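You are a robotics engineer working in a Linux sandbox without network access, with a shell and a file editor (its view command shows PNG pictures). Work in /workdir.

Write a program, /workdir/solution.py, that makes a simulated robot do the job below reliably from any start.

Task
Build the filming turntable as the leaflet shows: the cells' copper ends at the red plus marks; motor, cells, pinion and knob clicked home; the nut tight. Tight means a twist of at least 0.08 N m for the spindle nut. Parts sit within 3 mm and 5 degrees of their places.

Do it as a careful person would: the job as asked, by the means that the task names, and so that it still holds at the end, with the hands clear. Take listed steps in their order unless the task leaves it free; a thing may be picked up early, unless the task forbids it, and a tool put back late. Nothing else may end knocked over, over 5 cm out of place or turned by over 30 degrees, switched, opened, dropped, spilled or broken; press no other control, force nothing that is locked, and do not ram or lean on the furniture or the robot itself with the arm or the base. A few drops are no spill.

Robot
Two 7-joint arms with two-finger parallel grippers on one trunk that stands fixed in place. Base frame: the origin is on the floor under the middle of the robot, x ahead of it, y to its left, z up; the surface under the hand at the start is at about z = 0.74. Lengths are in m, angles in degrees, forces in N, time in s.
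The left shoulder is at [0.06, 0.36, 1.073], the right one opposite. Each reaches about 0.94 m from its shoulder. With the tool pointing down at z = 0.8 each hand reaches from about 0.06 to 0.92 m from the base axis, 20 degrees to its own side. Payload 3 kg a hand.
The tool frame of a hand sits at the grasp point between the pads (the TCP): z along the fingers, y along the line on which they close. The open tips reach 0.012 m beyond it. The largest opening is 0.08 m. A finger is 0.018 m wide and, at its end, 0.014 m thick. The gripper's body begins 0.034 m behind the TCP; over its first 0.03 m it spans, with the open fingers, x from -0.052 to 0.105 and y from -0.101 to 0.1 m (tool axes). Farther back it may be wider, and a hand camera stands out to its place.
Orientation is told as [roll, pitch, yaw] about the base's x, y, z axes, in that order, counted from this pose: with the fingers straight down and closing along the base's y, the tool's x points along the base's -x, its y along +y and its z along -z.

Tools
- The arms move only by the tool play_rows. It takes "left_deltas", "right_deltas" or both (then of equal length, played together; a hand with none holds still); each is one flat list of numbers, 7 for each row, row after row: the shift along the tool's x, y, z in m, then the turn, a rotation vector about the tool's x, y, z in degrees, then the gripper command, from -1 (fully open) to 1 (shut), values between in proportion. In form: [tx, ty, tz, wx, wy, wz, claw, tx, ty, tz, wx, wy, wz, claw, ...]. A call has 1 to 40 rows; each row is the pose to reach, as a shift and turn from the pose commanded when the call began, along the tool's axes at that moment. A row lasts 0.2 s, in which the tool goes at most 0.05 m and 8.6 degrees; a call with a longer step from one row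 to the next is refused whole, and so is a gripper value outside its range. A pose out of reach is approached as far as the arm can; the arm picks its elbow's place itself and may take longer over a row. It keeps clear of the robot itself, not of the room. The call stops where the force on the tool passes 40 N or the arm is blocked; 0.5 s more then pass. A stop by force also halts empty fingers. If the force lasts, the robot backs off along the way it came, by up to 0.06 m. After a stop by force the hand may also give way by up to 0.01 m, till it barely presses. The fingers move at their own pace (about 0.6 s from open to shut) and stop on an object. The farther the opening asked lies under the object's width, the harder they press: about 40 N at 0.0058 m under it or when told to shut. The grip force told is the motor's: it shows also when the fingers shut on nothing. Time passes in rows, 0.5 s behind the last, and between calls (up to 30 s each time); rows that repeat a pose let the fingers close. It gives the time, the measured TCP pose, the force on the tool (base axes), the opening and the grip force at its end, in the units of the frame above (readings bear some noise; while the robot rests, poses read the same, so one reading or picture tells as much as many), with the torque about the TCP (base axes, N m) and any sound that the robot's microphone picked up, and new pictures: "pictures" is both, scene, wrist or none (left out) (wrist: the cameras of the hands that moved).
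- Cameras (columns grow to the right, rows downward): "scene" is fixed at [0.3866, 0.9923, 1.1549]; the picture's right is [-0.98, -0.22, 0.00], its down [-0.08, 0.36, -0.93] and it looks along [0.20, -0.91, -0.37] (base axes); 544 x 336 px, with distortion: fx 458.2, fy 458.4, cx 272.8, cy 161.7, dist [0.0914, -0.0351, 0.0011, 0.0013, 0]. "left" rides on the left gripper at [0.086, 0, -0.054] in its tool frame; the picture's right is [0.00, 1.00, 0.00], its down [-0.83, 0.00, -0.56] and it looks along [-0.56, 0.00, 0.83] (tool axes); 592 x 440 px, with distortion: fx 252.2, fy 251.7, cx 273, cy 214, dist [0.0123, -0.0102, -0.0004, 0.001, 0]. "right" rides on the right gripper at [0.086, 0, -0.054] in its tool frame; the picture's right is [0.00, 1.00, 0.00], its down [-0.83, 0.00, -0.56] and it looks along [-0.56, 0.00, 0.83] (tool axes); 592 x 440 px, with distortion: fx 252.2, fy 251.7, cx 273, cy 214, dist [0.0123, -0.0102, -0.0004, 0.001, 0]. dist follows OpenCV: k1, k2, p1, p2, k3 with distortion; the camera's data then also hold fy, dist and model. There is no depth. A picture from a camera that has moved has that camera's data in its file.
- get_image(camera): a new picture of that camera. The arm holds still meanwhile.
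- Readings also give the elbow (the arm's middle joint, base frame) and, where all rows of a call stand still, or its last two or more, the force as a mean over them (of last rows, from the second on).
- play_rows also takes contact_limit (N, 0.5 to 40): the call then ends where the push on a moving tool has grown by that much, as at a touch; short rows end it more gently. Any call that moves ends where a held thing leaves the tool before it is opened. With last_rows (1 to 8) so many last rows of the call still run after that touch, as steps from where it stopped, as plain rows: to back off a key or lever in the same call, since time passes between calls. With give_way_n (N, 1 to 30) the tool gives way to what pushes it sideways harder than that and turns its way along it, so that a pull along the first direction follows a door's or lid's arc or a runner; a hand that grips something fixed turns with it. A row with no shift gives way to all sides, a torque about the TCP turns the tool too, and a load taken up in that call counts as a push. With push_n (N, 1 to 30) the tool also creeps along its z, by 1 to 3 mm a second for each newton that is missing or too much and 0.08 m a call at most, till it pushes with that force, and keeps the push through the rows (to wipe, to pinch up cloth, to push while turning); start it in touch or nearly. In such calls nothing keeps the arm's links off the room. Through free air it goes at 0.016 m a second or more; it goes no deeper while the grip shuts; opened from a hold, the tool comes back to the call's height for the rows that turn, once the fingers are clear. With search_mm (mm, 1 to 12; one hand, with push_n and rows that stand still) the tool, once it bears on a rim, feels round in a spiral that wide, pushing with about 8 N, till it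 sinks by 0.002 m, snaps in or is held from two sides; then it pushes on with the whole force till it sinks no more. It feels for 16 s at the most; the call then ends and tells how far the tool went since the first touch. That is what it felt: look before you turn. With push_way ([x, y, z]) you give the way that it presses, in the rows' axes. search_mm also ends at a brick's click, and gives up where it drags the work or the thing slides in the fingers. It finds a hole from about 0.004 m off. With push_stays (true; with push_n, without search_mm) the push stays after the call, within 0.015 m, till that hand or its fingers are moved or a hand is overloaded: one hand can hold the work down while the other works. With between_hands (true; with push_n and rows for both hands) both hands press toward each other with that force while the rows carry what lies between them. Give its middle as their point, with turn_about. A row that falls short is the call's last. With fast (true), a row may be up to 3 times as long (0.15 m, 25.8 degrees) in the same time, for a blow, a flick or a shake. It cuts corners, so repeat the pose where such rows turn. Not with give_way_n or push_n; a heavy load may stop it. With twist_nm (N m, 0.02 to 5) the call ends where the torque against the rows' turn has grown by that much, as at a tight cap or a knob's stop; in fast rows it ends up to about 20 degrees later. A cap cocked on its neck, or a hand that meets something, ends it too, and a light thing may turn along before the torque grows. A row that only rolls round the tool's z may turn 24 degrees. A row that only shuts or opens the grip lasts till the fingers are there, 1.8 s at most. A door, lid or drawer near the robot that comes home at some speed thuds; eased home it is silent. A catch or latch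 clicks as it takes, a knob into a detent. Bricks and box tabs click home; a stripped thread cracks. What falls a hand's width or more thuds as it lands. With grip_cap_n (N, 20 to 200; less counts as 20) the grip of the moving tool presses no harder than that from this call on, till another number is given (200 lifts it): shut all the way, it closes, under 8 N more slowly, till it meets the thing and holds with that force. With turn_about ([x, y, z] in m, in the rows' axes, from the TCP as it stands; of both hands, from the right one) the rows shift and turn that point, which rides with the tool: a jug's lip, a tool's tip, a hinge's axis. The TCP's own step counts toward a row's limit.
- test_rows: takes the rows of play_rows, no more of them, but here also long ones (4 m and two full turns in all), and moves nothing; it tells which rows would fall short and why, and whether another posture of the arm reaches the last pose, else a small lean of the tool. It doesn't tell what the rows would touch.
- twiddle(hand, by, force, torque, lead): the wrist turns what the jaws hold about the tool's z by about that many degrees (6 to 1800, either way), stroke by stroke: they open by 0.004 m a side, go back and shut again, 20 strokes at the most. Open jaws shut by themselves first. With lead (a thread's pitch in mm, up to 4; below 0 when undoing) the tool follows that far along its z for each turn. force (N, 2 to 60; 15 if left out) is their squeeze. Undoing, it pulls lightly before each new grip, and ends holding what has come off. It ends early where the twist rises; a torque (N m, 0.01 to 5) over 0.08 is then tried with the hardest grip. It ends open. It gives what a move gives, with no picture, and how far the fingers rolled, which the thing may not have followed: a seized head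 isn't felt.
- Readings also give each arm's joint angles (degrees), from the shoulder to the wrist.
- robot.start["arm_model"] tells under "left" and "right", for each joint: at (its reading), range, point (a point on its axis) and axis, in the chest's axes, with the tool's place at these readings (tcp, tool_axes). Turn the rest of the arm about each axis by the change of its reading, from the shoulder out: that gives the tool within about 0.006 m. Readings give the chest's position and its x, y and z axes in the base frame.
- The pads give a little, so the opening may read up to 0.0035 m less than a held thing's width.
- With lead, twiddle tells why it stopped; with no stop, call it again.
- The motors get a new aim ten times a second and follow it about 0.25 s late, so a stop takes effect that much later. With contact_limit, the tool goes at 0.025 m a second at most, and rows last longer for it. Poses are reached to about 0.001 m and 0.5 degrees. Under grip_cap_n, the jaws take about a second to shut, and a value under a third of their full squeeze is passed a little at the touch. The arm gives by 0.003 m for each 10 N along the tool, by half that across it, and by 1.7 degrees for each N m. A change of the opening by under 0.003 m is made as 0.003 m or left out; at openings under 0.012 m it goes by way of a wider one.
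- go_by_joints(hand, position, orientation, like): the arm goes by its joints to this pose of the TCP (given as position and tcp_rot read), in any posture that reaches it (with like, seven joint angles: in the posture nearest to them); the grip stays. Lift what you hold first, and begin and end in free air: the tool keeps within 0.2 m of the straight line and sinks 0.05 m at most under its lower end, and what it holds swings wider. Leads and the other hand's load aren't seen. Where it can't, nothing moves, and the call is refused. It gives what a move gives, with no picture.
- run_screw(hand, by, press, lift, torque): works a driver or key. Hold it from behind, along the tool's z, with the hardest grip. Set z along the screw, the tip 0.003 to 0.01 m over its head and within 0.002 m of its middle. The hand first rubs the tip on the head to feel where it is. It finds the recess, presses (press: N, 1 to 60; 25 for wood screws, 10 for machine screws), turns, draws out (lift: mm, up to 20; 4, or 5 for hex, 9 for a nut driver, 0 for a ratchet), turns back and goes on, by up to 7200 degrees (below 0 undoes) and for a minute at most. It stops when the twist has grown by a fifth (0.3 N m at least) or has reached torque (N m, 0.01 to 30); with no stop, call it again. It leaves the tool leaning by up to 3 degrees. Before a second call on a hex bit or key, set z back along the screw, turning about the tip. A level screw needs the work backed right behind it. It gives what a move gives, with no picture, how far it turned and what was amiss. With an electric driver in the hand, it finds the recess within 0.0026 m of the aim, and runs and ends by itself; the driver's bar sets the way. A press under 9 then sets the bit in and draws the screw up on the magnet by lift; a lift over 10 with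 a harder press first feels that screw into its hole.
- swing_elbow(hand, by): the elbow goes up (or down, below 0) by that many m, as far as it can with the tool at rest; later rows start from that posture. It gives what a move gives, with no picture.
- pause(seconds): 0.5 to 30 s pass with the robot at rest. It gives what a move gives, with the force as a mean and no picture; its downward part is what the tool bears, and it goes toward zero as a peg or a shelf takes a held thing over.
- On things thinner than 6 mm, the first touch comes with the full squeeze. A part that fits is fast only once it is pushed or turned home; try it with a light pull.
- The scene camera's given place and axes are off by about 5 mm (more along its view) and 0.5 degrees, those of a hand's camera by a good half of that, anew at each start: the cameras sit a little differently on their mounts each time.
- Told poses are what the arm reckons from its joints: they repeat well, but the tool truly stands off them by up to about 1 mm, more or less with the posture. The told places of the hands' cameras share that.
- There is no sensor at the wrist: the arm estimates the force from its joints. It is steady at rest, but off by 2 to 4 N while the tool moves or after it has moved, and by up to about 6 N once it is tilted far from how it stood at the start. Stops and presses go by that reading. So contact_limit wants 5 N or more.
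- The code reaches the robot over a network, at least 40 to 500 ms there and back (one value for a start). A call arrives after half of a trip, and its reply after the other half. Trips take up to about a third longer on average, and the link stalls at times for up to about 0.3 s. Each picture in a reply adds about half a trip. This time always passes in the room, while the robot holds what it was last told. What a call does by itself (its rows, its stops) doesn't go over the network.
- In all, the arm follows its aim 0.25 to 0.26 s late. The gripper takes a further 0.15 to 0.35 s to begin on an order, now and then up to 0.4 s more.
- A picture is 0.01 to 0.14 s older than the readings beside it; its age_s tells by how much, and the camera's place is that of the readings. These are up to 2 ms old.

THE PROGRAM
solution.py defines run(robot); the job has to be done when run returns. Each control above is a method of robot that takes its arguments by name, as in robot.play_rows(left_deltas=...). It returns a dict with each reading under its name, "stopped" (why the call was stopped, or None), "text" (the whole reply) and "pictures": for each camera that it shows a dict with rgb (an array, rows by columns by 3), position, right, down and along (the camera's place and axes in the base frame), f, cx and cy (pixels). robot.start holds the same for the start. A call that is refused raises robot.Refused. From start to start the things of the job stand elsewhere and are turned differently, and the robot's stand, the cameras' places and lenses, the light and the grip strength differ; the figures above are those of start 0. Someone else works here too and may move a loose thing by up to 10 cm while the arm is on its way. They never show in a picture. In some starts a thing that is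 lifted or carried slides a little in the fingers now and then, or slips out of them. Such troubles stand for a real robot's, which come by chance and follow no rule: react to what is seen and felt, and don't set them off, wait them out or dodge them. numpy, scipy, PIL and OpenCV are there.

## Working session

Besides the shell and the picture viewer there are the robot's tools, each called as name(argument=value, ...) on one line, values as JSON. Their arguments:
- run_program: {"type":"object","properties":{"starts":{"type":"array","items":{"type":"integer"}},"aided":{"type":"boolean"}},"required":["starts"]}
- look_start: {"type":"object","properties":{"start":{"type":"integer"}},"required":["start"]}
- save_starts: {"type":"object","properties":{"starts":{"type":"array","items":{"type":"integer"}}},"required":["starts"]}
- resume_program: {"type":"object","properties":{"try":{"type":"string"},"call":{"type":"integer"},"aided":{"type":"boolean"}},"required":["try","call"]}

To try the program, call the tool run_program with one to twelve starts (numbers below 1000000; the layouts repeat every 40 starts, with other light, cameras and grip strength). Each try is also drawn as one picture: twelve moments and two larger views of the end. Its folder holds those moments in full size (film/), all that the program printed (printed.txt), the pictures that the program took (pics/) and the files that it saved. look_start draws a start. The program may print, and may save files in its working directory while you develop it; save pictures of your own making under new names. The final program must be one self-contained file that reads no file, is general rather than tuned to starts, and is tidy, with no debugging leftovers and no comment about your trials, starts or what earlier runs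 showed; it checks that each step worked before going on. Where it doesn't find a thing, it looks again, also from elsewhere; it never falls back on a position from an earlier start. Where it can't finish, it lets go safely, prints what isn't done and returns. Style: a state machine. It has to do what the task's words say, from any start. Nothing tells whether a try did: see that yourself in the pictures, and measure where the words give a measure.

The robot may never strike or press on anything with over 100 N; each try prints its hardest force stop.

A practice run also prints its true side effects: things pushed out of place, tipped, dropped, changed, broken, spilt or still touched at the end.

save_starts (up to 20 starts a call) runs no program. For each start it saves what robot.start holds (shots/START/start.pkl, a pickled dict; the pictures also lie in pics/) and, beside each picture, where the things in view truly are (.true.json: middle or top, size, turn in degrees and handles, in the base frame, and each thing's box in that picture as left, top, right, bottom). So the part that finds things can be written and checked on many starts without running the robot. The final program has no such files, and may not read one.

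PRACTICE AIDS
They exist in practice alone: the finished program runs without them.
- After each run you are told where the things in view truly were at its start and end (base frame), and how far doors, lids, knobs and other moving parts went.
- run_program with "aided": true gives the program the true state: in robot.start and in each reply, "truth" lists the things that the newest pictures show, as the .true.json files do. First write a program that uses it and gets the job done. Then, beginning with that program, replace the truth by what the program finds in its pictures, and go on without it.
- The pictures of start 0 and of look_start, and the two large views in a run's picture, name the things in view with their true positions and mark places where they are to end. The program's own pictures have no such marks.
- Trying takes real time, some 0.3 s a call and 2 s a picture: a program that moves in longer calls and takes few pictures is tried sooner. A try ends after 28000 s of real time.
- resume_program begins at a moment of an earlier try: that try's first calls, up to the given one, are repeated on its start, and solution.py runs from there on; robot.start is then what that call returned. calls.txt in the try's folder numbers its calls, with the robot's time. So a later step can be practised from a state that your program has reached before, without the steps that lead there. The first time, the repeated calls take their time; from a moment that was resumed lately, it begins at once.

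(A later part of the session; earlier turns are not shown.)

```bash
cd /workdir && cat src/60_builder.py
```

```text
# ---------------------------------------------------------------------------------------------
# The state machine
# ---------------------------------------------------------------------------------------------

STATIONS = ((500, 380, 20), (720, 380, 5), (720, 110, 5), (500, 110, 20))       # x, y, pitch
SURVEY_HEIGHT = 970.0
CALIBRATION_LOOKS = ((-40, 0, 190), (20, 0, 230), (80, 20, 200), (150, 0, 190))     # yaw, pitch, distance
LEAST_QUALITY = 0.12
EASED, GENTLE, FIRM, HARD = 4, 8, 24, 30    # N
SNUG_TWIST, TIGHT_TWIST = 0.1, 0.16         # N m
THUMB_OPENING = 10.0
MOST_TROUBLES, MOST_SETBACKS = 4, 20        # with a part before the bench is looked over anew, and in a step


class State(Enum):
    SURVEY = auto()         # look over the bench and list the loose parts
    SCOUR = auto()          # look into the housing for a part that may have fallen there
    CHOOSE = auto()         # take the next step of the leaflet
    LOCATE = auto()         # look closely at the part
    PLAN = auto()           # choose arm, hold and seat
    DRAG = auto()           # draw it out of a corner where it can't be gripped
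    PICK = auto()
    SET_DOWN = auto()       # put the part on the board, to take it anew
    ALIGN = auto()          # bring it over its seat, by sight
    INSERT = auto()         # let it in, by feel
    PRESS = auto()          # push it home
    THUMB = auto()          # the same from above, where it slides in the fingers
    SCREW = auto()
    TIGHTEN = auto()
    CHECK = auto()          # let go and see whether it sits right
    MEND = auto()           # press all that should click once more, as a click is missing
    RECOVER = auto()        # free the hand after a mishap
    FINISH = auto()
    DONE = auto()


class Builder:
    """Each state is the method of its name, which gives the next state."""

    def __init__(self, robot):
        self.robot = robot
        self.arms = [Arm(robot, side) for side in ('right', 'left')]
        self.scene = self.part = self.move = None
        self.held = None            # the part's pose in the tool's frame, while it is held
        self.setbacks = 0           # since the last step that was done
        self.undone = []

    def run(self):
        state = State.SURVEY
        while state is not State.DONE:
            try:
                state = getattr(self, state.name.lower())()
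            except Exception as mishap:         # whatever has gone wrong, the hand is freed first
                self.arm.forget_aim()
                state = self.setback(mishap, State.RECOVER)
        self.undone += [kind.name for kind in LEAFLET_ORDER if self.scene is None or self.scene.free_seats(kind)]
        print('Not done: ' + ', '.join(self.undone) if self.undone else 'The turntable is built.')

    def setback(self, what, then):
        print('Setback:', what)
        self.setbacks += 1
        if self.part is not None:
            self.part.troubles += 1
        if self.setbacks <= MOST_SETBACKS:
            return then
        return {1: State.RECOVER, 2: State.FINISH}.get(self.setbacks - MOST_SETBACKS, State.DONE)

    # Helpers ---------------------------------------------------------------------------------

    def use(self, arm, afresh=False):
        for other in self.arms:
            if other is not arm:
                other.park()
        self.arm = arm
        if afresh or arm.parked or arm.flipped:
            arm.take_posture(*READY)

    def holding(self):
        slack = 5.0 if self.move.seat is None else 2.5
        return (self.held is not None and not self.arm.shut
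                and abs(self.arm.opening + PAD_GIVE - self.move.hold.width) < slack)

    def clicks(self):
        """Books the clicks and pops that have been heard to the seat in hand, and gives its balance."""
        for arm in self.arms:
            self.move.seat.clicks, arm.clicks = self.move.seat.clicks + arm.clicks, 0
        return self.move.seat.clicks

    def click_missing(self):
        return self.clicks() < int(self.part.kind.clicks)

    def push_home(self, *forces):
        """Bears down with one force after another till the click is there, and eases off."""
        for force in forces:
            if self.click_missing():
                self.arm.bear_down(force)
        self.arm.bear_down(EASED)

    def load(self):
        return np.empty((0, 3)) if self.held is None else carry(self.held, self.part.kind.shape.cloud[::5])

    def goal(self):
        """The tool's pose that puts the held part where it is meant to go."""
        return self.scene.housing @ self.move.place @ inverse(self.held)

    def rise(self):
        return self.arm.tool[2, 3] - self.goal()[2, 3]

    def look_down(self, pose, terrain, opening=None):
        """A view from beside the pose, where the camera has what is under the fingers straight below it."""
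        load = self.load()
        poses = np.array([pose @ frame(X * -aside) for aside in (70, 50, 30, 0)])
        poses[:, 2, 3] = pose[2, 3]
        room = terrain.gaps(poses, np.vstack([hand_cloud(0, FULL_OPENING), load]))[:, -1]
        poses[:, 2, 3] += np.clip(12 - room, 0, 60)
        costs = self.arm.effort(poses) + np.clip(12 - room, 0, None) / 15 + np.arange(len(poses))
        self.arm.travel(poses[costs.argmin()], terrain, load, opening)
        return self.arm.look()

    def look_around(self, centre, distance, cover, used=()):
        """Two views of a place from different sides, by the arm that has it easier."""
        terrain, views = self.scene.terrain(), []
        options = {arm: viewpoints(arm, centre, distance, terrain, cover, used) for arm in self.arms}
        self.use(min(options, key=lambda arm: options[arm][0] + arm.parked))
        for pose in options[self.arm][1:]:
            self.arm.travel(pose, terrain, opening=FULL_OPENING)
            views.append(self.arm.look())
        return views

    def let_go(self):
        """Opens and draws straight up; the part is taken to stay where it is."""
        arm = self.arm
        if self.held is not None:
            centre, axis = (arm.tool @ self.held)[:3, [3, 2]].T
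            self.part.pose, self.held = axis_frame(centre, axis), None
        arm.set_opening(max(arm.opening, self.move.hold.width + 2 * RELEASE_GAP))
        arm.lift(45)

    def fumble(self, what):
        self.arm.failures.append(self.move.grasp)
        self.part.fumbles += 1
        return self.setback(what, State.CHOOSE)

    def lose(self):
        return self.setback(f'the {self.part.kind.name} has slipped', State.RECOVER)

    # States ----------------------------------------------------------------------------------

    def survey(self):
        views, housing = [], None
        for arm in sorted(self.arms, key=lambda arm: arm is not self.arm):
            self.use(arm, afresh=True)
            seen = []
            for x, y, pitch in STATIONS + 25 * np.sin(self.setbacks * np.array([1.7, 2.9, 0])):
                arm.move(frame((x, y * arm.sign, SURVEY_HEIGHT), hand_rotation(0, pitch)), opening=FULL_OPENING)
                seen.append(arm.look())
            if not arm.lens.known:
                balance_white(seen)
                housing = spot_housing(seen)
                if housing is None:
                    return self.setback('no housing in sight', State.SURVEY)
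                close, outward = [], heading(housing[:3, 3] - arm.shoulder)
                for yaw, pitch, distance in CALIBRATION_LOOKS:
                    target = np.r_[housing[:2, 3], BOARD_Z + 12]
                    arm.move(looking_pose(target, distance, hand_rotation(outward - arm.sign * yaw, pitch)))
                    close.append(arm.look())
                housing = calibrate(close, housing)
                if rate(HOUSING, close, housing).quality < 2 * LEAST_QUALITY:
                    arm.lens = Lens()
                    return self.setback('the housing is not where it seemed', State.SURVEY)
                arm.lens.known = True
                for view in seen:
                    view.renew()
            views += seen
        if self.scene is None:
            self.scene = Scene(spot_board(views, housing), housing, [arm.shoulder for arm in self.arms])
            for arm in self.arms:
                arm.wall = arm.sign * self.scene.board[1, 3] + BENCH_HALF
        elif not self.scene.find_housing(views):
            return self.setback('no housing in sight', State.SURVEY)
        self.scene.take_stock(views)
        kind = self.scene.next_kind()
        return State.SCOUR if kind and self.scene.worst_doubt(kind) else State.CHOOSE

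    def scour(self):
        scene, kind = self.scene, self.scene.next_kind()
        views = self.look_around(scene.housing[:3, 3] + Z * 20, 190, Shape([]), self.part.looks if self.part else ())
        scene.follow_housing(views)
        seen = scene.search_housing(kind, [view.against(scene.assembly, scene.housing) for view in views])
        tried = sum(scene.in_housing(place) for place in scene.vain[kind])
        if seen.quality > 0.4 * kind.sure and tried < 2 * scene.worst_doubt(kind):
            spare = scene.parts(kind)[len(scene.free_seats(kind)) - 1:]
            scene.loose = [part for part in scene.loose if part not in spare] + [Part(kind, seen.pose)]
        return State.CHOOSE

    def choose(self):
        """A part that lies in the housing comes before its like, as it may be in their way."""
        scene, kind = self.scene, self.scene.next_kind()
        if kind is None:
            return State.FINISH
        if not scene.parts(kind):
            return self.setback(f'no {kind.name} in sight', State.SURVEY)

        def rank(part):
            place = part.pose[:3, 3]
            return part.troubles + 3 * scene.doubt(kind, place) - 4 * scene.in_housing(place, 90), -place[0]

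        self.part = min(scene.parts(kind), key=rank)
        if self.part.troubles < MOST_TROUBLES:
            return State.LOCATE
        scene.vain[kind].append(self.part.pose[:3, 3])
        return State.SURVEY

    def locate(self):
        scene, part = self.scene, self.part
        centre, cover = part.pose[:3, 3], scene.cover(part.pose[:3, 3], part)
        views = self.look_around(centre, 130 + 0.8 * part.kind.shape.radius, cover, part.looks)
        part.looks += tuple(view.tool for view in views)
        share = 1.0
        if scene.in_housing(centre) and not part.kind.blinds:
            scene.follow_housing([view.without(part.kind.shape, part.pose) for view in views])
            views, share = [view.against(scene.assembly, scene.housing) for view in views], 0.5

        rivals = [kind for kind in LOOK_ALIKES if scene.free_seats(kind)] if part.kind in LOOK_ALIKES else [part.kind]
        seen = {kind: find_pose(kind, views, centre, cover, scene.board) for kind in rivals}
        kind = max(seen, key=lambda kind: seen[kind].merit)
        sunk = sinking(kind.shape, seen[kind].pose, scene.board) > 5
        if sunk or seen[kind].quality < max(LEAST_QUALITY, share * kind.sure * 0.8 ** scene.doubt(kind, centre)):
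            scene.vain[part.kind].append(centre)
            return self.setback(f'the {part.kind.name} is not where it was', State.SURVEY)
        part.pose = seen[kind].pose
        if kind is not part.kind:
            scene.vain[part.kind].append(centre)
            return self.setback(f'that is the {kind.name}', State.CHOOSE if scene.rename(part, kind) else State.SURVEY)
        scene.refresh_around(part, views)
        return State.PLAN

    def plan(self):
        self.move = plan_part(self.part, self.scene, self.arms, 2 * self.part.shifts)
        if self.move is None or self.move.gap == PINCH_GAP and self.part.fumbles >= 2:
            return self.setback(f'no room to take the {self.part.kind.name}', State.DRAG)
        self.use(self.move.arm)
        if self.move.seat is not None and self.part.kind.blinds:
            terrain = self.scene.terrain()
            above = shifted(self.scene.housing @ self.move.place @ self.move.hold.pose, Z * 70)
            if not self.scene.follow_housing([self.look_down(above, terrain)]):
                return self.setback('the housing is not where it was', State.SURVEY)
        return State.PICK

    def drag(self):
        part, scene = self.part, self.scene
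        move, part.fumbles = plan_drag(part, scene, self.arms), 0
        if move is None:
            return State.CHOOSE
        self.use(move.arm)
        arm, motion = move.arm, scene.housing @ move.place @ inverse(part.pose)
        arm.travel(shifted(move.grasp, Z * 25), scene.terrain(), opening=0)
        arm.feel(shifted(move.grasp, -3 * Z), step=2)
        if arm.tool[2, 3] < move.grasp[2, 3] + 3:
            arm.press(GENTLE, list(arm.path([motion @ arm.aim], step=1, turn_step=2))[:40], contact_limit=12)
            part.pose = shifted(part.pose, (motion @ part.pose - part.pose)[:3, 3] / 2)
        arm.lift(45)
        arm.failures.append(move.grasp)
        return State.LOCATE

    def pick(self):
        arm, part, hold, scene = self.arm, self.part, self.move.hold, self.scene
        shape, cover = part.kind.shape, scene.cover(part.pose[:3, 3], part)
        pose = self.move.grasp @ inverse(hold.pose)
        terrain, opening = scene.terrain(), hold.width + 2 * self.move.gap
        views = [self.look_down(shifted(self.move.grasp, Z * 45), terrain, opening)]
        seen = follow(shape, views, pose, cover, reach=4, height=0.2, tilt=0.3)
        if seen.quality < LEAST_QUALITY:
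            return self.setback(f'the {part.kind.name} has moved', State.LOCATE)

        grasp = seen.pose @ hold.pose
        clear = 6 + np.ptp(carry(pose, shape.cloud)[:, 2])
        arm.come_over(shifted(grasp, Z * clear), terrain, hand_cloud(hold.width, opening))
        arm.feel(grasp, step=3)
        if np.linalg.norm(arm.tool[:3, 3] - grasp[:3, 3]) > 2.2:
            arm.lift(45)
            return self.fumble(f'the fingers did not get down beside the {part.kind.name}')

        views.append(arm.look())
        slant = abs(90 * part.kind.lies - angle_between(pose[:3, 2], Z))
        seen = follow(shape, views, seen.pose, cover, reach=2, height=1.5, tilt=0.3 + 0.15 * slant)
        if seen.quality < LEAST_QUALITY:
            arm.lift(45)
            return self.setback(f'the {part.kind.name} is not between the fingers', State.CHOOSE)
        off = (seen.pose @ hold.pose - arm.tool)[:3, 3]
        if np.linalg.norm(off) > 1.2:
            arm.feel(shifted(arm.aim, off), step=1)
        self.held = squared(inverse(arm.tool) @ seen.pose, inverse(hold.pose))
        arm.set_opening(0)
        if not self.holding():
            self.let_go()
            return self.fumble(f'no good grip on the {part.kind.name}')
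        if self.move.seat is None:
            return State.SET_DOWN
        off = self.goal()[:3, 3] - arm.tool[:3, 3]
        if (part.kind.clicks or part.kind.lead) and np.linalg.norm(off[:2]) < 2 and abs(off[2]) < part.kind.mouth:
            return State.SCREW if part.kind.lead else State.PRESS
        return State.ALIGN

    def set_down(self):
        arm, part = self.arm, self.part
        arm.lift(12, step=4)
        arm.travel(shifted(self.goal(), Z * 12), self.scene.terrain(part), self.load())
        arm.feel(shifted(self.goal(), -3 * Z), step=2)
        self.let_go()
        part.shifts += 1
        if self.setbacks > MOST_SETBACKS:
            return State.FINISH
        then = State.LOCATE if part.troubles < MOST_TROUBLES else State.CHOOSE
        return then if part.shifts < 4 else self.setback(f'the {part.kind.name} needs shift after shift', then)

    def align(self):
        arm, kind, scene = self.arm, self.part.kind, self.scene
        arm.lift(12, step=4)
        self.move.seat.clicks = min(self.clicks(), 0)
        held, width, terrain = self.held, self.move.hold.width, scene.terrain(self.part)
        views = [self.look_down(shifted(self.goal(), Z * (kind.entry + 30)), terrain)]
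        for rise in (kind.entry + 6, kind.entry + 3):
            if not self.holding():
                return self.lose()
            self.held = follow_held(kind.shape, views, held)
            past = [view.without(kind.shape, view.tool @ self.held) for view in views]
            if not kind.blinds and not scene.follow_housing(past):
                return self.setback('the housing is not where it was', State.RECOVER)
            cloud = np.vstack([hand_cloud(width, width), self.load()])
            arm.come_over(shifted(self.goal(), Z * rise), terrain, cloud, step=20)
            views += [arm.look()] if len(views) < 2 else []
        return State.INSERT

    def insert(self):
        arm, kind = self.arm, self.part.kind
        arm.feel(shifted(self.goal(), -Z), step=1.5)
        if self.rise() > kind.mouth and self.holding():
            arm.bear_down(GENTLE)
        if self.rise() > kind.mouth and self.holding():
            arm.press(GENTLE, search_mm=3)
        if not self.holding():
            return self.lose()
        if self.rise() <= kind.mouth:
            return State.SCREW if kind.lead else State.PRESS
        arm.lift(25)
        self.move.seat.balks += 1
        return self.setback(f'the {kind.name} did not go in', State.RECOVER if self.part.troubles % 2 else State.ALIGN)

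    def press(self):
        arm, kind = self.arm, self.part.kind
        if kind.clicks:
            self.push_home(GENTLE, FIRM)
            self.let_go()
            return State.THUMB if self.click_missing() else State.CHECK
        if self.rise() > 1.2:
            arm.bear_down(GENTLE)
        if self.rise() > 1.2 and not kind.lies:
            about = arm.aim @ self.held
            arm.press(GENTLE, [about @ level_frame(0, 0, 0, 12 * share) @ inverse(self.held)
                               for share in np.sin(np.linspace(0, 2 * np.pi, 17))])
        return State.CHECK

    def thumb(self):
        arm = self.arm
        lowest = np.array([9 * np.clip(-20 * arm.aim[2, 0], -1, 1), 0, FINGER_TIP])
        pose = shifted(arm.aim, self.part.pose[:3, 3] - carry(arm.aim, lowest))
        arm.move(shifted(pose, Z * 20), opening=THUMB_OPENING, step=5)
        arm.feel(pose, step=2)
        self.push_home(FIRM, HARD)
        arm.lift(40)
        self.move.seat.forced += 1
        return State.CHECK

    def screw(self):
        """Runs the nut down. The hand lags behind it, so its rise is reckoned from the turns."""
        arm, kind, rise = self.arm, self.part.kind, self.rise()
        for _ in range(4):
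            rise -= arm.twiddle(900, kind.lead, SNUG_TWIST) * kind.lead / 360
            stopped = arm.stopped
            arm.feel(shifted(arm.aim, Z * (max(rise, 0) - self.rise())), step=1.5)
            if stopped:
                break
        if not stopped or 'twist' not in stopped:
            return State.CHECK
        if rise < 3:
            return State.TIGHTEN
        arm.twiddle(-900, -kind.lead, 2 * TIGHT_TWIST)
        return self.setback(f'the {kind.name} binds', State.ALIGN) if self.holding() else State.CHECK

    def tighten(self):
        """Bears down, so that the housing can't turn along, and turns till the twist is there."""
        arm, seat = self.arm, self.move.seat
        arm.set_opening(0)
        if self.holding():
            arm.bear_down(GENTLE)
            arm.press(GENTLE, [arm.aim @ level_frame(0, 0, 0, angle) for angle in range(1, 16)],
                      twist_nm=SNUG_TWIST if seat.forced else TIGHT_TWIST)
            seat.tight = 'torque grew' in (arm.stopped or '')
            seat.forced += 1
        return State.CHECK

    def check(self):
        arm, part, scene, seat, kind = self.arm, self.part, self.scene, self.move.seat, self.part.kind
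        if self.held is not None:
            self.let_go()
        arm.set_opening(FULL_OPENING)
        views = [arm.look(), self.look_down(arm.aim, scene.terrain())]
        if not scene.follow_housing([view.without(kind.shape, part.pose) for view in views]) and not kind.blinds:
            return self.setback('the housing is not where it was', State.SURVEY)
        meant = scene.housing @ self.move.place
        seen = follow(kind.shape, views, meant, scene.cover(meant[:3, 3], part), reach=4, height=3, tilt=3)
        off = (seen.pose - meant)[:3, 3]
        if (seen.quality < LEAST_QUALITY or np.linalg.norm(off) > 2.6 or np.linalg.norm(off[:2]) > kind.leeway
                or angle_between(seen.pose[:3, 2], meant[:3, 2]) > 5):
            return self.setback(f'the {kind.name} does not sit right', State.LOCATE)
        if kind.clicks and self.click_missing() and seat.forced < 2:
            return self.setback(f'the {kind.name} has not clicked', State.LOCATE)
        if kind.lead and not seat.tight:
            return self.setback(f'the {kind.name} is not tight', State.LOCATE)
        scene.build(part, seat)
        self.setbacks = 0
        return State.MEND if self.click_missing() else State.CHOOSE

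    def mend(self):
        arm, scene, terrain = self.arm, self.scene, self.scene.terrain()
        for seat in reversed([seat for seat in scene.seats if seat.taken and seat.kind.clicks]):
            place = scene.housing @ seat.pose
            top = carry(place, seat.kind.shape.cloud)[:, 2].max()
            poses = frame((*place[:2, 3], top + FINGER_TIP + 2), hand_rotation(0)) @ SPINS
            costs = arm.effort(poses) + terrain.crowding(poses, hand_cloud(0, THUMB_OPENING))
            if self.click_missing() and costs.min() < np.inf:
                arm.travel(shifted(poses[costs.argmin()], Z * 10), terrain, opening=THUMB_OPENING)
                arm.feel(shifted(poses[costs.argmin()], -6 * Z), step=2)
                self.push_home(FIRM, HARD)
                arm.lift(45)
        if self.click_missing():
            self.undone.append(f'a click is missing since the {self.part.kind.name} was put in')
        return State.CHOOSE

    def recover(self):
        arm, part, scene = self.arm, self.part, self.scene
        lost = self.held is not None and (arm.shut or arm.asked_opening > 0)
        if lost:
            self.held = None
            scene.loose.remove(part)
        arm.lift(min(30, CLEAR_HEIGHT - arm.aim[2, 3]))
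        if self.held is not None:
            self.use(arm)
            self.move = plan_set_down(part, self.held, self.move, scene, self.arms)
            return State.SET_DOWN
        if self.setbacks > MOST_SETBACKS:
            return State.FINISH
        fell_in = lost and part.kind.paint in NEUTRALS and scene.in_housing(arm.tool[:3, 3])
        return State.SCOUR if fell_in else State.SURVEY

    def finish(self):
        if self.held is not None:
            self.arm.feel(shifted(self.arm.aim, Z * (TABLE_Z - self.arm.aim[2, 3])), step=4)
            self.let_go()
        for arm in self.arms:
            arm.park()
        return State.DONE


def run(robot):
    Builder(robot).run()
```

```bash
cd /workdir && cat src/40_arm.py
```

```text
# ---------------------------------------------------------------------------------------------
# The arms
# ---------------------------------------------------------------------------------------------

FINGERS_DOWN = np.diag([-1.0, 1.0, -1.0])
FULL_OPENING = 80.0
CAMERA_PLACE = np.array([86.0, 0, -54])
CAMERA_ALONG = np.array([-0.5625, 0, 0.8268])
WRIST_BACK, WRIST_ASIDE = 207.0, 88.0
STRIDE = 40.0               # the length of a row on long ways
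TOUCH, GIVE_WAY = 6, 2      # N
CLEAR_HEIGHT = 930.0
PARKED = (400, 360, 1100), (0, -39, 0, 150, 0, 68, 0)       # the tool's place, and the joint angles
READY = (580, 360, 1030), (0, -2, 0, 127, 0, 55, 0)


def hand_rotation(yaw, pitch=0.0):
    """Fingers down; the camera looks toward the yaw, and a positive pitch raises it."""
    return turn(Z * yaw) @ turn(Y * pitch) @ FINGERS_DOWN


def looking_pose(target, distance, rotation):
    return frame(target - rotation @ (CAMERA_ALONG * distance + CAMERA_PLACE), rotation)


class Mishap(Exception):
    """A move through free air did not get there."""


class Arm:
    """One arm with its hand and camera. It keeps track of the pose that was last commanded."""

    def __init__(self, robot, side):
        self.robot, self.side = robot, side
        self.sign = 1 if side == 'left' else -1
        model = robot.start['arm_model'][side]
        self.shoulder = 1000 * (np.array(robot.start['chest position']) + model['point'][0])
        self.wall = np.inf          # how far out to its side it may meet a wall
        self.lens = Lens()
        self.read(robot.start)
        self.aim, self.aim_readings = self.tool, 1
        self.asked_opening = min(self.opening, FULL_OPENING)
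        self.parked, self.failures = False, []
        self.clicks = 0             # heard as parts go home, less the pops of those that come out again

    def read(self, reply):
        angles = reply[self.side + '_tcp_rot']
        rotation = Rotation.from_euler('xyz', angles, degrees=True).as_matrix() @ FINGERS_DOWN
        self.tool = frame(1000 * np.array(reply[self.side + '_position']), rotation)
        self.opening = 1000 * reply[self.side + '_gripper_width']
        self.shut = self.opening < 1.5
        self.elbow = 1000 * np.array(reply[self.side + '_elbow'])
        self.flipped = abs(reply[self.side + '_joint angles'][4]) > 110
        self.text, self.stopped = reply['text'], reply['stopped']

    def call(self, name, **arguments):
        reply = getattr(self.robot, name)(**arguments)
        self.read(reply)
        self.parked = False
        self.listen(reply)
        return reply

    def listen(self, reply):
        heard = ' '.join(line for line in reply['text'].splitlines() if line.startswith('heard'))
        self.clicks += heard.count('snap') + heard.count('click') - heard.count('pop')

    def forget_aim(self):
        self.aim, self.aim_readings = self.tool, 0

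    def twist(self, poses):
        """The wrist's turn from the middle of its travel, and the yaw of that middle."""
        x, z = poses[..., :3, 0], poses[..., :3, 2]
        level = x + (z - Z) * x[..., 2:] / (1 - z[..., 2:])
        middle = heading(poses[..., :3, 3] - self.shoulder) - 45 * self.sign
        return wrap(heading(-level) - middle), middle

    def effort(self, poses):
        """A cost for each pose: it grows toward the arm's limits, and near poses that went wrong."""
        pointing = poses[:, :3, 2]
        wrists = poses[:, :3, 3] - WRIST_BACK * pointing
        span = wrists - self.shoulder
        along, far = np.sum(span * pointing, axis=1), np.linalg.norm(span[:, :2], axis=1)
        stretch = np.hypot(np.sqrt(np.sum(span * span, axis=1) - along ** 2) - WRIST_ASIDE, along)

        # Roughly the angle from the forearm to the hand. Where it passes 0, the wrist flips or the elbow swings.
        outward = np.degrees(np.arctan2(np.sum((span * pointing)[:, :2], axis=1), -pointing[:, 2] * far))
        bend = 0.08 * far + 0.15 * span[:, 2] - 0.86 * outward - 5
        strain = np.max([(stretch - 560) / 148, (420 - stretch) / 130, (15 - bend) / 30,
                         (self.sign * wrists[:, 1] - self.wall + 200) / 90,
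                         (np.abs(self.twist(poses)[0]) - 70) / 80], axis=0).clip(0)
        costs = np.where(strain < 1, 4 * strain ** 3, np.inf)
        for failed in self.failures:
            apart = np.linalg.norm((poses - failed)[:, :3] * (1, 1, 1, 0.01), axis=(1, 2))
            costs += 4 * ramp(apart, 0.9, 0.2)
        return costs

    def path(self, poses, step, turn_step=8.0):
        """Poses, a row apart, from the aim through the given ones. Each of these lasts two rows."""
        def split(pose):
            return np.r_[pose[:3, 3], turn_vector(swing(-Z, pose[:3, 2])), sum(self.twist(pose))]

        last = split(self.aim)
        for pose in poses:
            change = split(pose) - last
            count = max(np.linalg.norm(change[:3]) / step, (np.linalg.norm(change[3:6]) + abs(change[6])) / turn_step)
            for share in np.linspace(0, 1, int(np.ceil(count)) + 1)[1:]:
                state = last + share * change
                yield frame(state[:3], turn(state[3:6]) @ hand_rotation(state[6]))
            last = last + change
            yield pose

    def play(self, poses, **options):
        """One call of rows. False if it was stopped or fell short."""
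        back, rows = inverse(self.aim), []
        for pose in poses:
            relative = back @ pose
            rows += [*relative[:3, 3] / 1000, *turn_vector(relative[:3, :3]),
                     1 - 2 * self.asked_opening / FULL_OPENING]
        self.call('play_rows', **{self.side + '_deltas': [float(v) for v in rows]}, **options)
        if self.stopped or 'out of reach' in self.text or 'push_n' in options:
            self.forget_aim()
            return not self.stopped and 'out of reach' not in self.text
        self.aim = poses[-1]
        self.steady_aim()
        return True

    def steady_aim(self):
        """Brings the aim toward the mean of the poses read at it."""
        error = self.tool[:3, 3] - self.aim[:3, 3]
        self.aim_readings = self.aim_readings + 1 if np.linalg.norm(error) < 2 else 1
        share = 1 / min(self.aim_readings, 8)
        off = turn(share * turn_vector(self.tool[:3, :3] @ self.aim[:3, :3].T))
        self.aim = frame(self.aim[:3, 3] + share * error, off @ self.aim[:3, :3])

    def raise_elbow(self):
        """The elbow sags sideways as the hand turns; it is brought back before it can meet the room."""
        across = unit(np.cross(Z, self.tool[:3, 3] - WRIST_BACK * self.tool[:3, 2] - self.shoulder))
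        if not -100 < self.sign * (self.elbow - self.shoulder) @ across < 40:
            self.call('swing_elbow', hand=self.side, by=0.12)
            self.forget_aim()

    def move(self, *poses, opening=None, step=STRIDE):
        """Goes through the poses in straight lines, in free air."""
        if opening is not None:
            self.asked_opening = float(np.clip(opening, 0, FULL_OPENING))
        rows = list(self.path(poses, step))
        leans = max(angle_between(row[:3, 2], -Z) for row in rows) > 32
        for batch in np.array_split(rows, np.ceil(len(rows) / (6 if leans else 16))):
            done, why = self.play(batch), self.stopped or 'out of reach'
            done = done or not self.stopped and np.linalg.norm((self.tool - batch[-1])[:3] * (60, 60, 60, 1)) < 8
            if step == STRIDE:
                self.raise_elbow()
            if not done:
                self.failures += [] if 'held thing' in why else [poses[-1]]
                raise Mishap(f'the {self.side} hand did not get there: {why}')

    def feel(self, pose, step):
        """Goes slowly toward the pose, and stops at a touch."""
        rows = list(self.path([pose], step))
        for batch in np.array_split(rows, np.ceil(len(rows) / 40)):
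            if not self.play(batch, contact_limit=TOUCH):
                break

    def travel(self, pose, terrain, load=np.empty((0, 3)), opening=None):
        """Goes up as far as the hand and its load need to clear everything, across, and down."""
        cloud = np.vstack([hand_cloud(0, FULL_OPENING)[::2], load])
        lift = np.clip(20 - terrain.gaps(np.array([self.aim, *self.path([pose], 12)]), cloud)[:, -1].min(), 0, 200)
        corners = [shifted(self.aim, Z * lift), shifted(pose, Z * lift)] if lift else []
        self.move(*corners, pose, opening=opening)

    def come_over(self, pose, terrain, cloud, step=STRIDE):
        """From nearby, goes level till it is above the pose, higher up if something is in the way, and down."""
        above = shifted(pose, Z * max(self.aim[2, 3] - pose[2, 3], 0))
        gaps = terrain.gaps(np.array([self.aim, *self.path([above], 4)]), cloud)[:, 2]
        lift = np.clip(5 - gaps.min(), 0, 100) if np.linalg.norm((above - self.aim)[:2, 3]) > 8 else 0
        corners = [shifted(self.aim, Z * lift)] if lift else []
        self.move(*corners, shifted(above, Z * lift), pose, step=step)

    def set_opening(self, opening):
        self.asked_opening = float(np.clip(opening, 0, FULL_OPENING))
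        if not self.play([self.aim] * 4):
            self.play([self.aim] * 4)

    def lift(self, rise, step=15.0):
        """Draws straight up, as far as that goes."""
        top = shifted(self.aim, Z * rise)
        if rise > 0 and not self.play(list(self.path([top], step))) and self.stopped:
            self.play(list(self.path([top], step)))

    def press(self, force, poses=None, **options):
        """Pushes straight down, through the poses if any are given."""
        self.play(poses or [self.aim] * 8, push_n=force, push_way=[float(v) for v in -self.aim[2, :3]], **options)

    def bear_down(self, force):
        """Pushes straight down and gives way sideways, so that nothing is wedged or shoved."""
        self.press(force, give_way_n=GIVE_WAY)

    def twiddle(self, by, lead, torque):
        """Turns the thing between the fingers, and gives the angle by which they rolled."""
        reply = self.call('twiddle', hand=self.side, by=float(by), lead=lead, torque=torque)
        self.asked_opening = 0 if self.opening < NUT.solids[0].radius * 2 + 2 else self.opening
        self.forget_aim()
        return reply.get('fingers rolled', 0)

    def take_posture(self, place, angles):
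        """Goes by the joints, which also puts the elbow right; failing that, in a straight line."""
        self.lift(CLEAR_HEIGHT - self.aim[2, 3], STRIDE)
        place = np.multiply(place, (1, self.sign, 1))
        try:
            self.call('go_by_joints', hand=self.side, position=(place / 1000).tolist(), orientation=[0, 0, 0],
                      like=list(angles))
            self.forget_aim()
        except self.robot.Refused:
            self.move(frame(place, hand_rotation(0)))
        if self.stopped:
            raise Mishap(f'the {self.side} arm did not get there: {self.stopped}')

    def park(self):
        if not self.parked:
            self.take_posture(*PARKED)
            self.parked = True

    def look(self):
        reply = self.robot.get_image(camera=self.side)
        self.listen(reply)
        return View(reply['pictures'][self.side], self.lens, self.tool, self.opening)
```

```bash
cd /workdir && sed -i 's/^PARKED = (400, 360, 1100), (0, -39, 0, 150, 0, 68, 0) /PARKED = (400, 360, 1300), (0, -36, 0, 119, 0, 97, 0) /' src/40_arm.py && grep -n "PARKED =" src/40_arm.py && cat dev/build.sh && cat tmp/drops.py && cat dev/log.py && cat tmp/scour2.py && cat dev/ld.py
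```

```text
13:PARKED = (400, 360, 1300), (0, -36, 0, 119, 0, 97, 0)       # the tool's place, and the joint angles
#!/bin/bash
cd /workdir; cat src/*.py "$@" > solution.py; python3 -c "import ast;ast.parse(open('solution.py').read())"

_move=Arm.move; DROP={}
def _dropping(self,*poses,opening=None,step=STRIDE):
    b=NOW['b']
    if 'rng' not in DROP:
        DROP['rng']=rng=np.random.default_rng(int(abs(b.robot.start['left_position'][0]*1e5+b.robot.start['pictures']['left']['f']*100)))
        DROP['kinds']=set(rng.choice([k.name for k in LEAFLET_ORDER],4,replace=False))
    if NOW['state']=='ALIGN' and step==STRIDE and b.held is not None and b.part.kind.name in DROP['kinds']:
        DROP['kinds'].remove(b.part.kind.name)
        rows=list(self.path(poses,step)); k=max(1,int(len(rows)*DROP['rng'].uniform(0.25,1.0)))
        self.play(rows[:k]); self.set_opening(self.opening+9); self.set_opening(0)
        print('Setback: FORCED DROP',b.part.kind.name,carry(inverse(b.scene.housing),self.tool[:3,3]))
        raise Mishap('held thing left the tool')
    return _move(self,*poses,opening=opening,step=step)
Arm.move=_dropping


import pickle,time,traceback
np.set_printoptions(precision=1,suppress=True,linewidth=220)
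import builtins
_T=open('trace.txt','w')
def print(*a,**k):
    builtins.print(*a,file=_T,flush=True)
    if str(a[0]).startswith(('Setback','Not done','The turn','Traceback','sim ')): builtins.print(*a)
LOG=[]; CALLS=[]; NOW=dict(t=0,b=None,state=None,truth=None,calls=0)
_call=Arm.call
def _logged_call(self,name,**kw):
    try: r=_call(self,name,**kw)
    except self.robot.Refused as e: print('       REFUSED',name,e); raise
    NOW['t']=r['time_s']; NOW['calls']+=1; self.force=np.array(r.get(self.side+'_mean force') or r[self.side+'_ft_force'])
    CALLS.append((self.side,name,kw,r['time_s'],self.tool,r[self.side+'_joint angles'],self.elbow,self.opening,self.stopped,self.force,r[self.side+'_torque'],NOW['state']))
    if name=='swing_elbow' and not self.stopped: return r
    extra=[l for l in self.text.split('\n') if l.startswith(('heard','fingers rolled')) or 'first touch' in l or 'out of reach' in l]
    special={k:v for k,v in kw.items() if k in('push_n','search_mm','contact_limit','twist_nm','by')}
    if extra or self.stopped or special:
        b=NOW['b']; rise=' rise %.1f'%b.rise() if b.held is not None else ''
        st=(self.stopped or '').split('): ')[-1].split(';')[0].replace('the force on the tool changed by as much as was asked','touch')
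        print('      ',special,rise,'F',self.force,'w %.1f'%self.opening,st,*extra)
    return r
Arm.call=_logged_call
def _look(self):
    r=self.robot.get_image(camera=self.side); p=r['pictures'][self.side]; b=NOW['b']; NOW['truth']=r.get('truth'); NOW['calls']+=1
    self.listen(r)
    if 'heard' in r['text']: print('       IMAGE',[l for l in r['text'].split('\n') if l.startswith('heard')])
    q={k:v for k,v in p.items() if k!='rgb'}; q['png']=cv2.imencode('.png',p['rgb'])[1]
    LOG.append(dict(picture=q,side=self.side,tool=self.tool,opening=self.opening,truth=r.get('truth'),state=NOW['state'],step=NOW['step'],t=NOW['t'],
        kind=b.part.kind.name if b.part else None,held=b.held,part=b.part.pose if b.part else None,housing=b.scene.housing if b.scene else None,
        built=[(s.kind.name,s.pose) for s in b.scene.seats if s.taken] if b.scene else [],place=b.move.place if b.move else None,hold=b.move.hold.pose if b.move else None))
    return View(p,self.lens,self.tool,self.opening)
Arm.look=_look
_follow=follow; _rate=rate
def follow(shape,views,pose,*a,**k):
    s=_follow(shape,views,pose,*a,**k)
    if NOW['state']=='CHECK': NOW['b'].seen=s,pose
    return s
def rate(shape,*a,**k):
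    s=_rate(shape,*a,**k); sc=NOW['b'].scene
    if sc and shape is sc.assembly: sc.quality=s.quality
    return s
def _true(name,near):
    c=[t for t in NOW['truth'] or [] if t['name'].endswith(name)]
    if c:
        t=min(c,key=lambda t:np.linalg.norm(1000*np.array(t['centre'])-near)); return 1000*np.array(t['centre']),t
    return None,None
def _report(b,state,nxt):
    p=b.part; s=''
    if state is State.SURVEY and b.scene:
        s='H %s yaw %.1f board %s '%(b.scene.housing[:3,3],heading(b.scene.housing[:3,0]),b.scene.board[:2,3])+' '.join('%s%s'%(q.kind.name[:3],q.pose[:2,3].round().astype(int)) for q in b.scene.loose)
        if NOW['truth'] is not None:
            T=[t for x in LOG[-16:] for t in x['truth']]; NOW['truth']=T
            s+='\n        errors '+' '.join('%s %.0f'%(q.kind.name[:3],np.linalg.norm(_true(q.kind.name,q.pose[:3,3])[0]-q.pose[:3,3])) for q in b.scene.loose if _true(q.kind.name,q.pose[:3,3])[0] is not None)
    if state is State.SCOUR:
        s=' '.join('%s%s'%(q.kind.name,q.pose[:3,3]) for q in b.scene.loose if q.kind is b.scene.next_kind()); c,t=_true(b.scene.next_kind().name,0)
        if t: s+=' true %s tilt %s'%(c,t['tilt'])
    if state is State.LOCATE:
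        s='%s tilt %.0f yaw %.0f'%(p.pose[:3,3],angle_between(p.pose[:3,2],Z),heading(p.pose[:3,2])); c,t=_true(p.kind.name,p.pose[:3,3])
        if t: s+='  err %s true tilt %s yaw %s'%(p.pose[:3,3]-c,t['tilt'],t['yaw'])
    if state is State.DRAG: s='to %s at %s'%(carry(inverse(b.scene.housing),p.pose[:3,3]),carry(inverse(b.scene.housing),b.arm.tool[:3,3]))
    if state is State.PLAN and b.move:
        m=b.move; s='%s cost %.1f lean %.0f/%.0f %s w %.0f in hand %s'%(m.arm.side,m.cost,angle_between(m.grasp[:3,2],-Z),angle_between((m.place@m.hold.pose)[:3,2],-Z),'seat' if m.seat is not None else 'PINCH' if m.gap<2 else 'STAGE',m.hold.width,inverse(m.hold.pose)[:3,3])
    if state in(State.PICK,State.ALIGN) and b.held is not None:
        s='held %s pitch %.1f w %.1f'%(b.held[:3,3],turn_vector(swing(inverse(b.move.hold.pose)[:3,2],b.held[:3,2]))[1],b.arm.opening); c,t=_true(p.kind.name,b.arm.tool[:3,3])
        if t: s+=' true %s'%carry(inverse(LOG[-1]['tool']),c)
    if state in(State.ALIGN,State.CHECK):
        H=b.scene.housing; s+=' H %s yaw %.1f q %.2f'%(H[:3,3],heading(H[:3,0]),getattr(b.scene,'quality',0)); c,t=_true('housing',H[:3,3])
        if t:
            TH=level_frame(c[0],c[1],748,t['yaw']+90)@frame(X*18); s+=' true %s %s'%(TH[:2,3],t['yaw']+90); c,t=_true(p.kind.name,b.arm.tool[:3,3])
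            if t and b.held is not None:
                T=inverse(H)@LOG[-1]['tool']; s+=' REL %s tilt %s'%(T[:3,:3].T@((T@b.held)[:3,3]-carry(inverse(TH),c)),t['tilt'])
    if state is State.CHECK and hasattr(b,'seen'):
        seen,meant=b.seen; s+=' | off %s ang %.1f q %.2f'%(seen.pose[:3,3]-meant[:3,3],angle_between(seen.pose[:3,2],meant[:3,2]),seen.quality); c,t=_true(p.kind.name,meant[:3,3])
        if t: s+=' true off %s tilt %s'%(c-meant[:3,3],t['tilt'])
    if s or state is not State.CHOOSE: print('%4.0f c%d %s %s %s'%(NOW['t'],NOW['calls'],state.name,p.kind.name if p else '',s))
def _wrap(state):
    f=getattr(Builder,state.name.lower())
    def g(self):
        NOW['state']=state.name; NOW['step']=NOW.get('step',0)+1
        try: nxt=f(self)
        except Mishap:
            print('%4.0f c%d %s %s MISHAP at %s elbow %s'%(NOW['t'],NOW['calls'],state.name,self.part.kind.name if self.part else '',self.arm.tool[:3,3],self.arm.elbow)); raise
        except Exception:
            print(traceback.format_exc()); raise
        try: _report(self,state,nxt)
        except Exception: print(traceback.format_exc())
        if STOP_AFTER and self.scene and any(s.kind.name==STOP_AFTER and s.taken for s in self.scene.seats) and nxt is State.CHOOSE: return State.FINISH
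        return nxt
    setattr(Builder,state.name.lower(),g)
STOP_AFTER=None
for _s in State:
    if _s is not State.DONE: _wrap(_s)
def run(robot):
    b=NOW['b']=Builder(robot); t0=time.process_time()
    try: b.run()
    except Exception: print(traceback.format_exc())
    import resource
    print('sim %.0f s, cpu %.0f s, rss %d MB, elbow out %s'%(NOW['t'],time.process_time()-t0,resource.getrusage(0).ru_maxrss/1024,[int(a.wall+20-max(c[6][1]*a.sign for c in CALLS if c[0]==a.side)) for a in b.arms]))
    pickle.dump(dict(views=LOG,calls=CALLS,lens={a.side:(a.lens.error,a.lens.white) for a in b.arms},board=b.scene.board if b.scene else None),open('log.pkl','wb'))
exec(open('/workdir/dev/ld.py').read())
C=[c for c in pickle.load(open('tmp/cases.pkl','rb')) if c[3] in('motor','knob','nut','plinth') and (c[2]=='SCOUR' or c[4]<25)]
R=None; n={}
for d,step,state,name,off in C:
    if R is None or R.name!=d[5:]: R=Run(d)
    g=[x for x in R.v if x['step']==step]; x=g[-1]; sc=R.scene(x); kind=KIND[name]
    c,t=true(x,name,0)
    if np.linalg.norm((c-sc.housing[:3,3])[:2])>105 and c[2]<770: continue
    n[d,state]=n.get((d,state),0)+1
    if n[d,state]>(5 if state=='SCOUR' else 1): continue
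    V=[R.view(x) for x in g]; t0=time.time()
    if not kind.name=='plinth': sc.follow_housing(V)
    W=[v.against(sc.assembly,sc.housing) for v in V]
    s=''
    r=sc.search_housing(kind,W) if state=='SCOUR' else find_pose(kind,W,x['part'][:3,3],sc.cover(x['part'][:3,3]))
    s+=' | err %4.1f tilt %3.0f q %.2f merit %.0f  %.0fs'%(np.linalg.norm(r.pose[:3,3]-c),angle_between(r.pose[:3,2],Z),r.quality,r.merit,time.time()-t0)
    if state=='LOCATE' or n[d,state]==1:
        for k in LOOK_ALIKES:
            if k is not kind and sc.free_seats(k):
                r=find_pose(k,W,c,sc.cover(c)); s+=' | %s q %.2f merit %.0f'%(k.name,r.quality,r.merit)
    if state=='SCOUR' and n[d,state]<3:
        for k in LOOK_ALIKES:
            if k is not kind and sc.free_seats(k):
                sc.vain[k]=[c+d_ for d_ in lattice(15,15,15,0)]*5
                r=sc.search_housing(k,W); s+=' | false %s q %.2f at %s'%(k.name,r.quality,carry(inverse(sc.housing),r.pose[:3,3]).round())
    print(d[5:],step,state,name,'tilt',t['tilt'],s,flush=True)
exec(open('/workdir/dev/vis.py').read())
class Run:
    def __init__(s,d):
        s.name=d.rstrip('/').split('/')[-1]; D=pickle.load(open(d+'/log.pkl','rb')); s.v=D['views']; s.board=D['board']; s.L={}
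        for k,(e,w) in D['lens'].items(): s.L[k]=Lens(); s.L[k].error,s.L[k].white=e,w
    def view(s,x):
        p=dict(x['picture']); p['rgb']=cv2.imdecode(p['png'],1); return View(p,s.L[x['side']],x['tool'],x['opening'])
    def steps(s,*states):
        for _,g in itertools.groupby(s.v,key=lambda x:x['step']):
            g=list(g)
            if g[0]['state'] in states: yield g
    def scene(s,x):
        sc=Scene(s.board,x['housing'],[np.array([60,360,1073.]),np.array([60,-360,1073.])])
        for n,seat in x['built']:
            p=Part(KIND[n],None); sc.loose.append(p); sc.build(p,min((q for q in sc.seats if q.kind.name==n),key=lambda q:np.linalg.norm(q.pose-seat)))
        return sc
def true(x,name,near):
    c=[t for t in x['truth'] or [] if t['name'].endswith(name)]
    if not c: return None,None
    t=min(c,key=lambda t:np.linalg.norm(1000*np.array(t['centre'])-near)); return 1000*np.array(t['centre']),t
def true_housing(x):
    c,t=true(x,'housing',0)
    return None if c is None else level_frame(c[0],c[1],748,t['yaw']+90)@frame(X*18)
```

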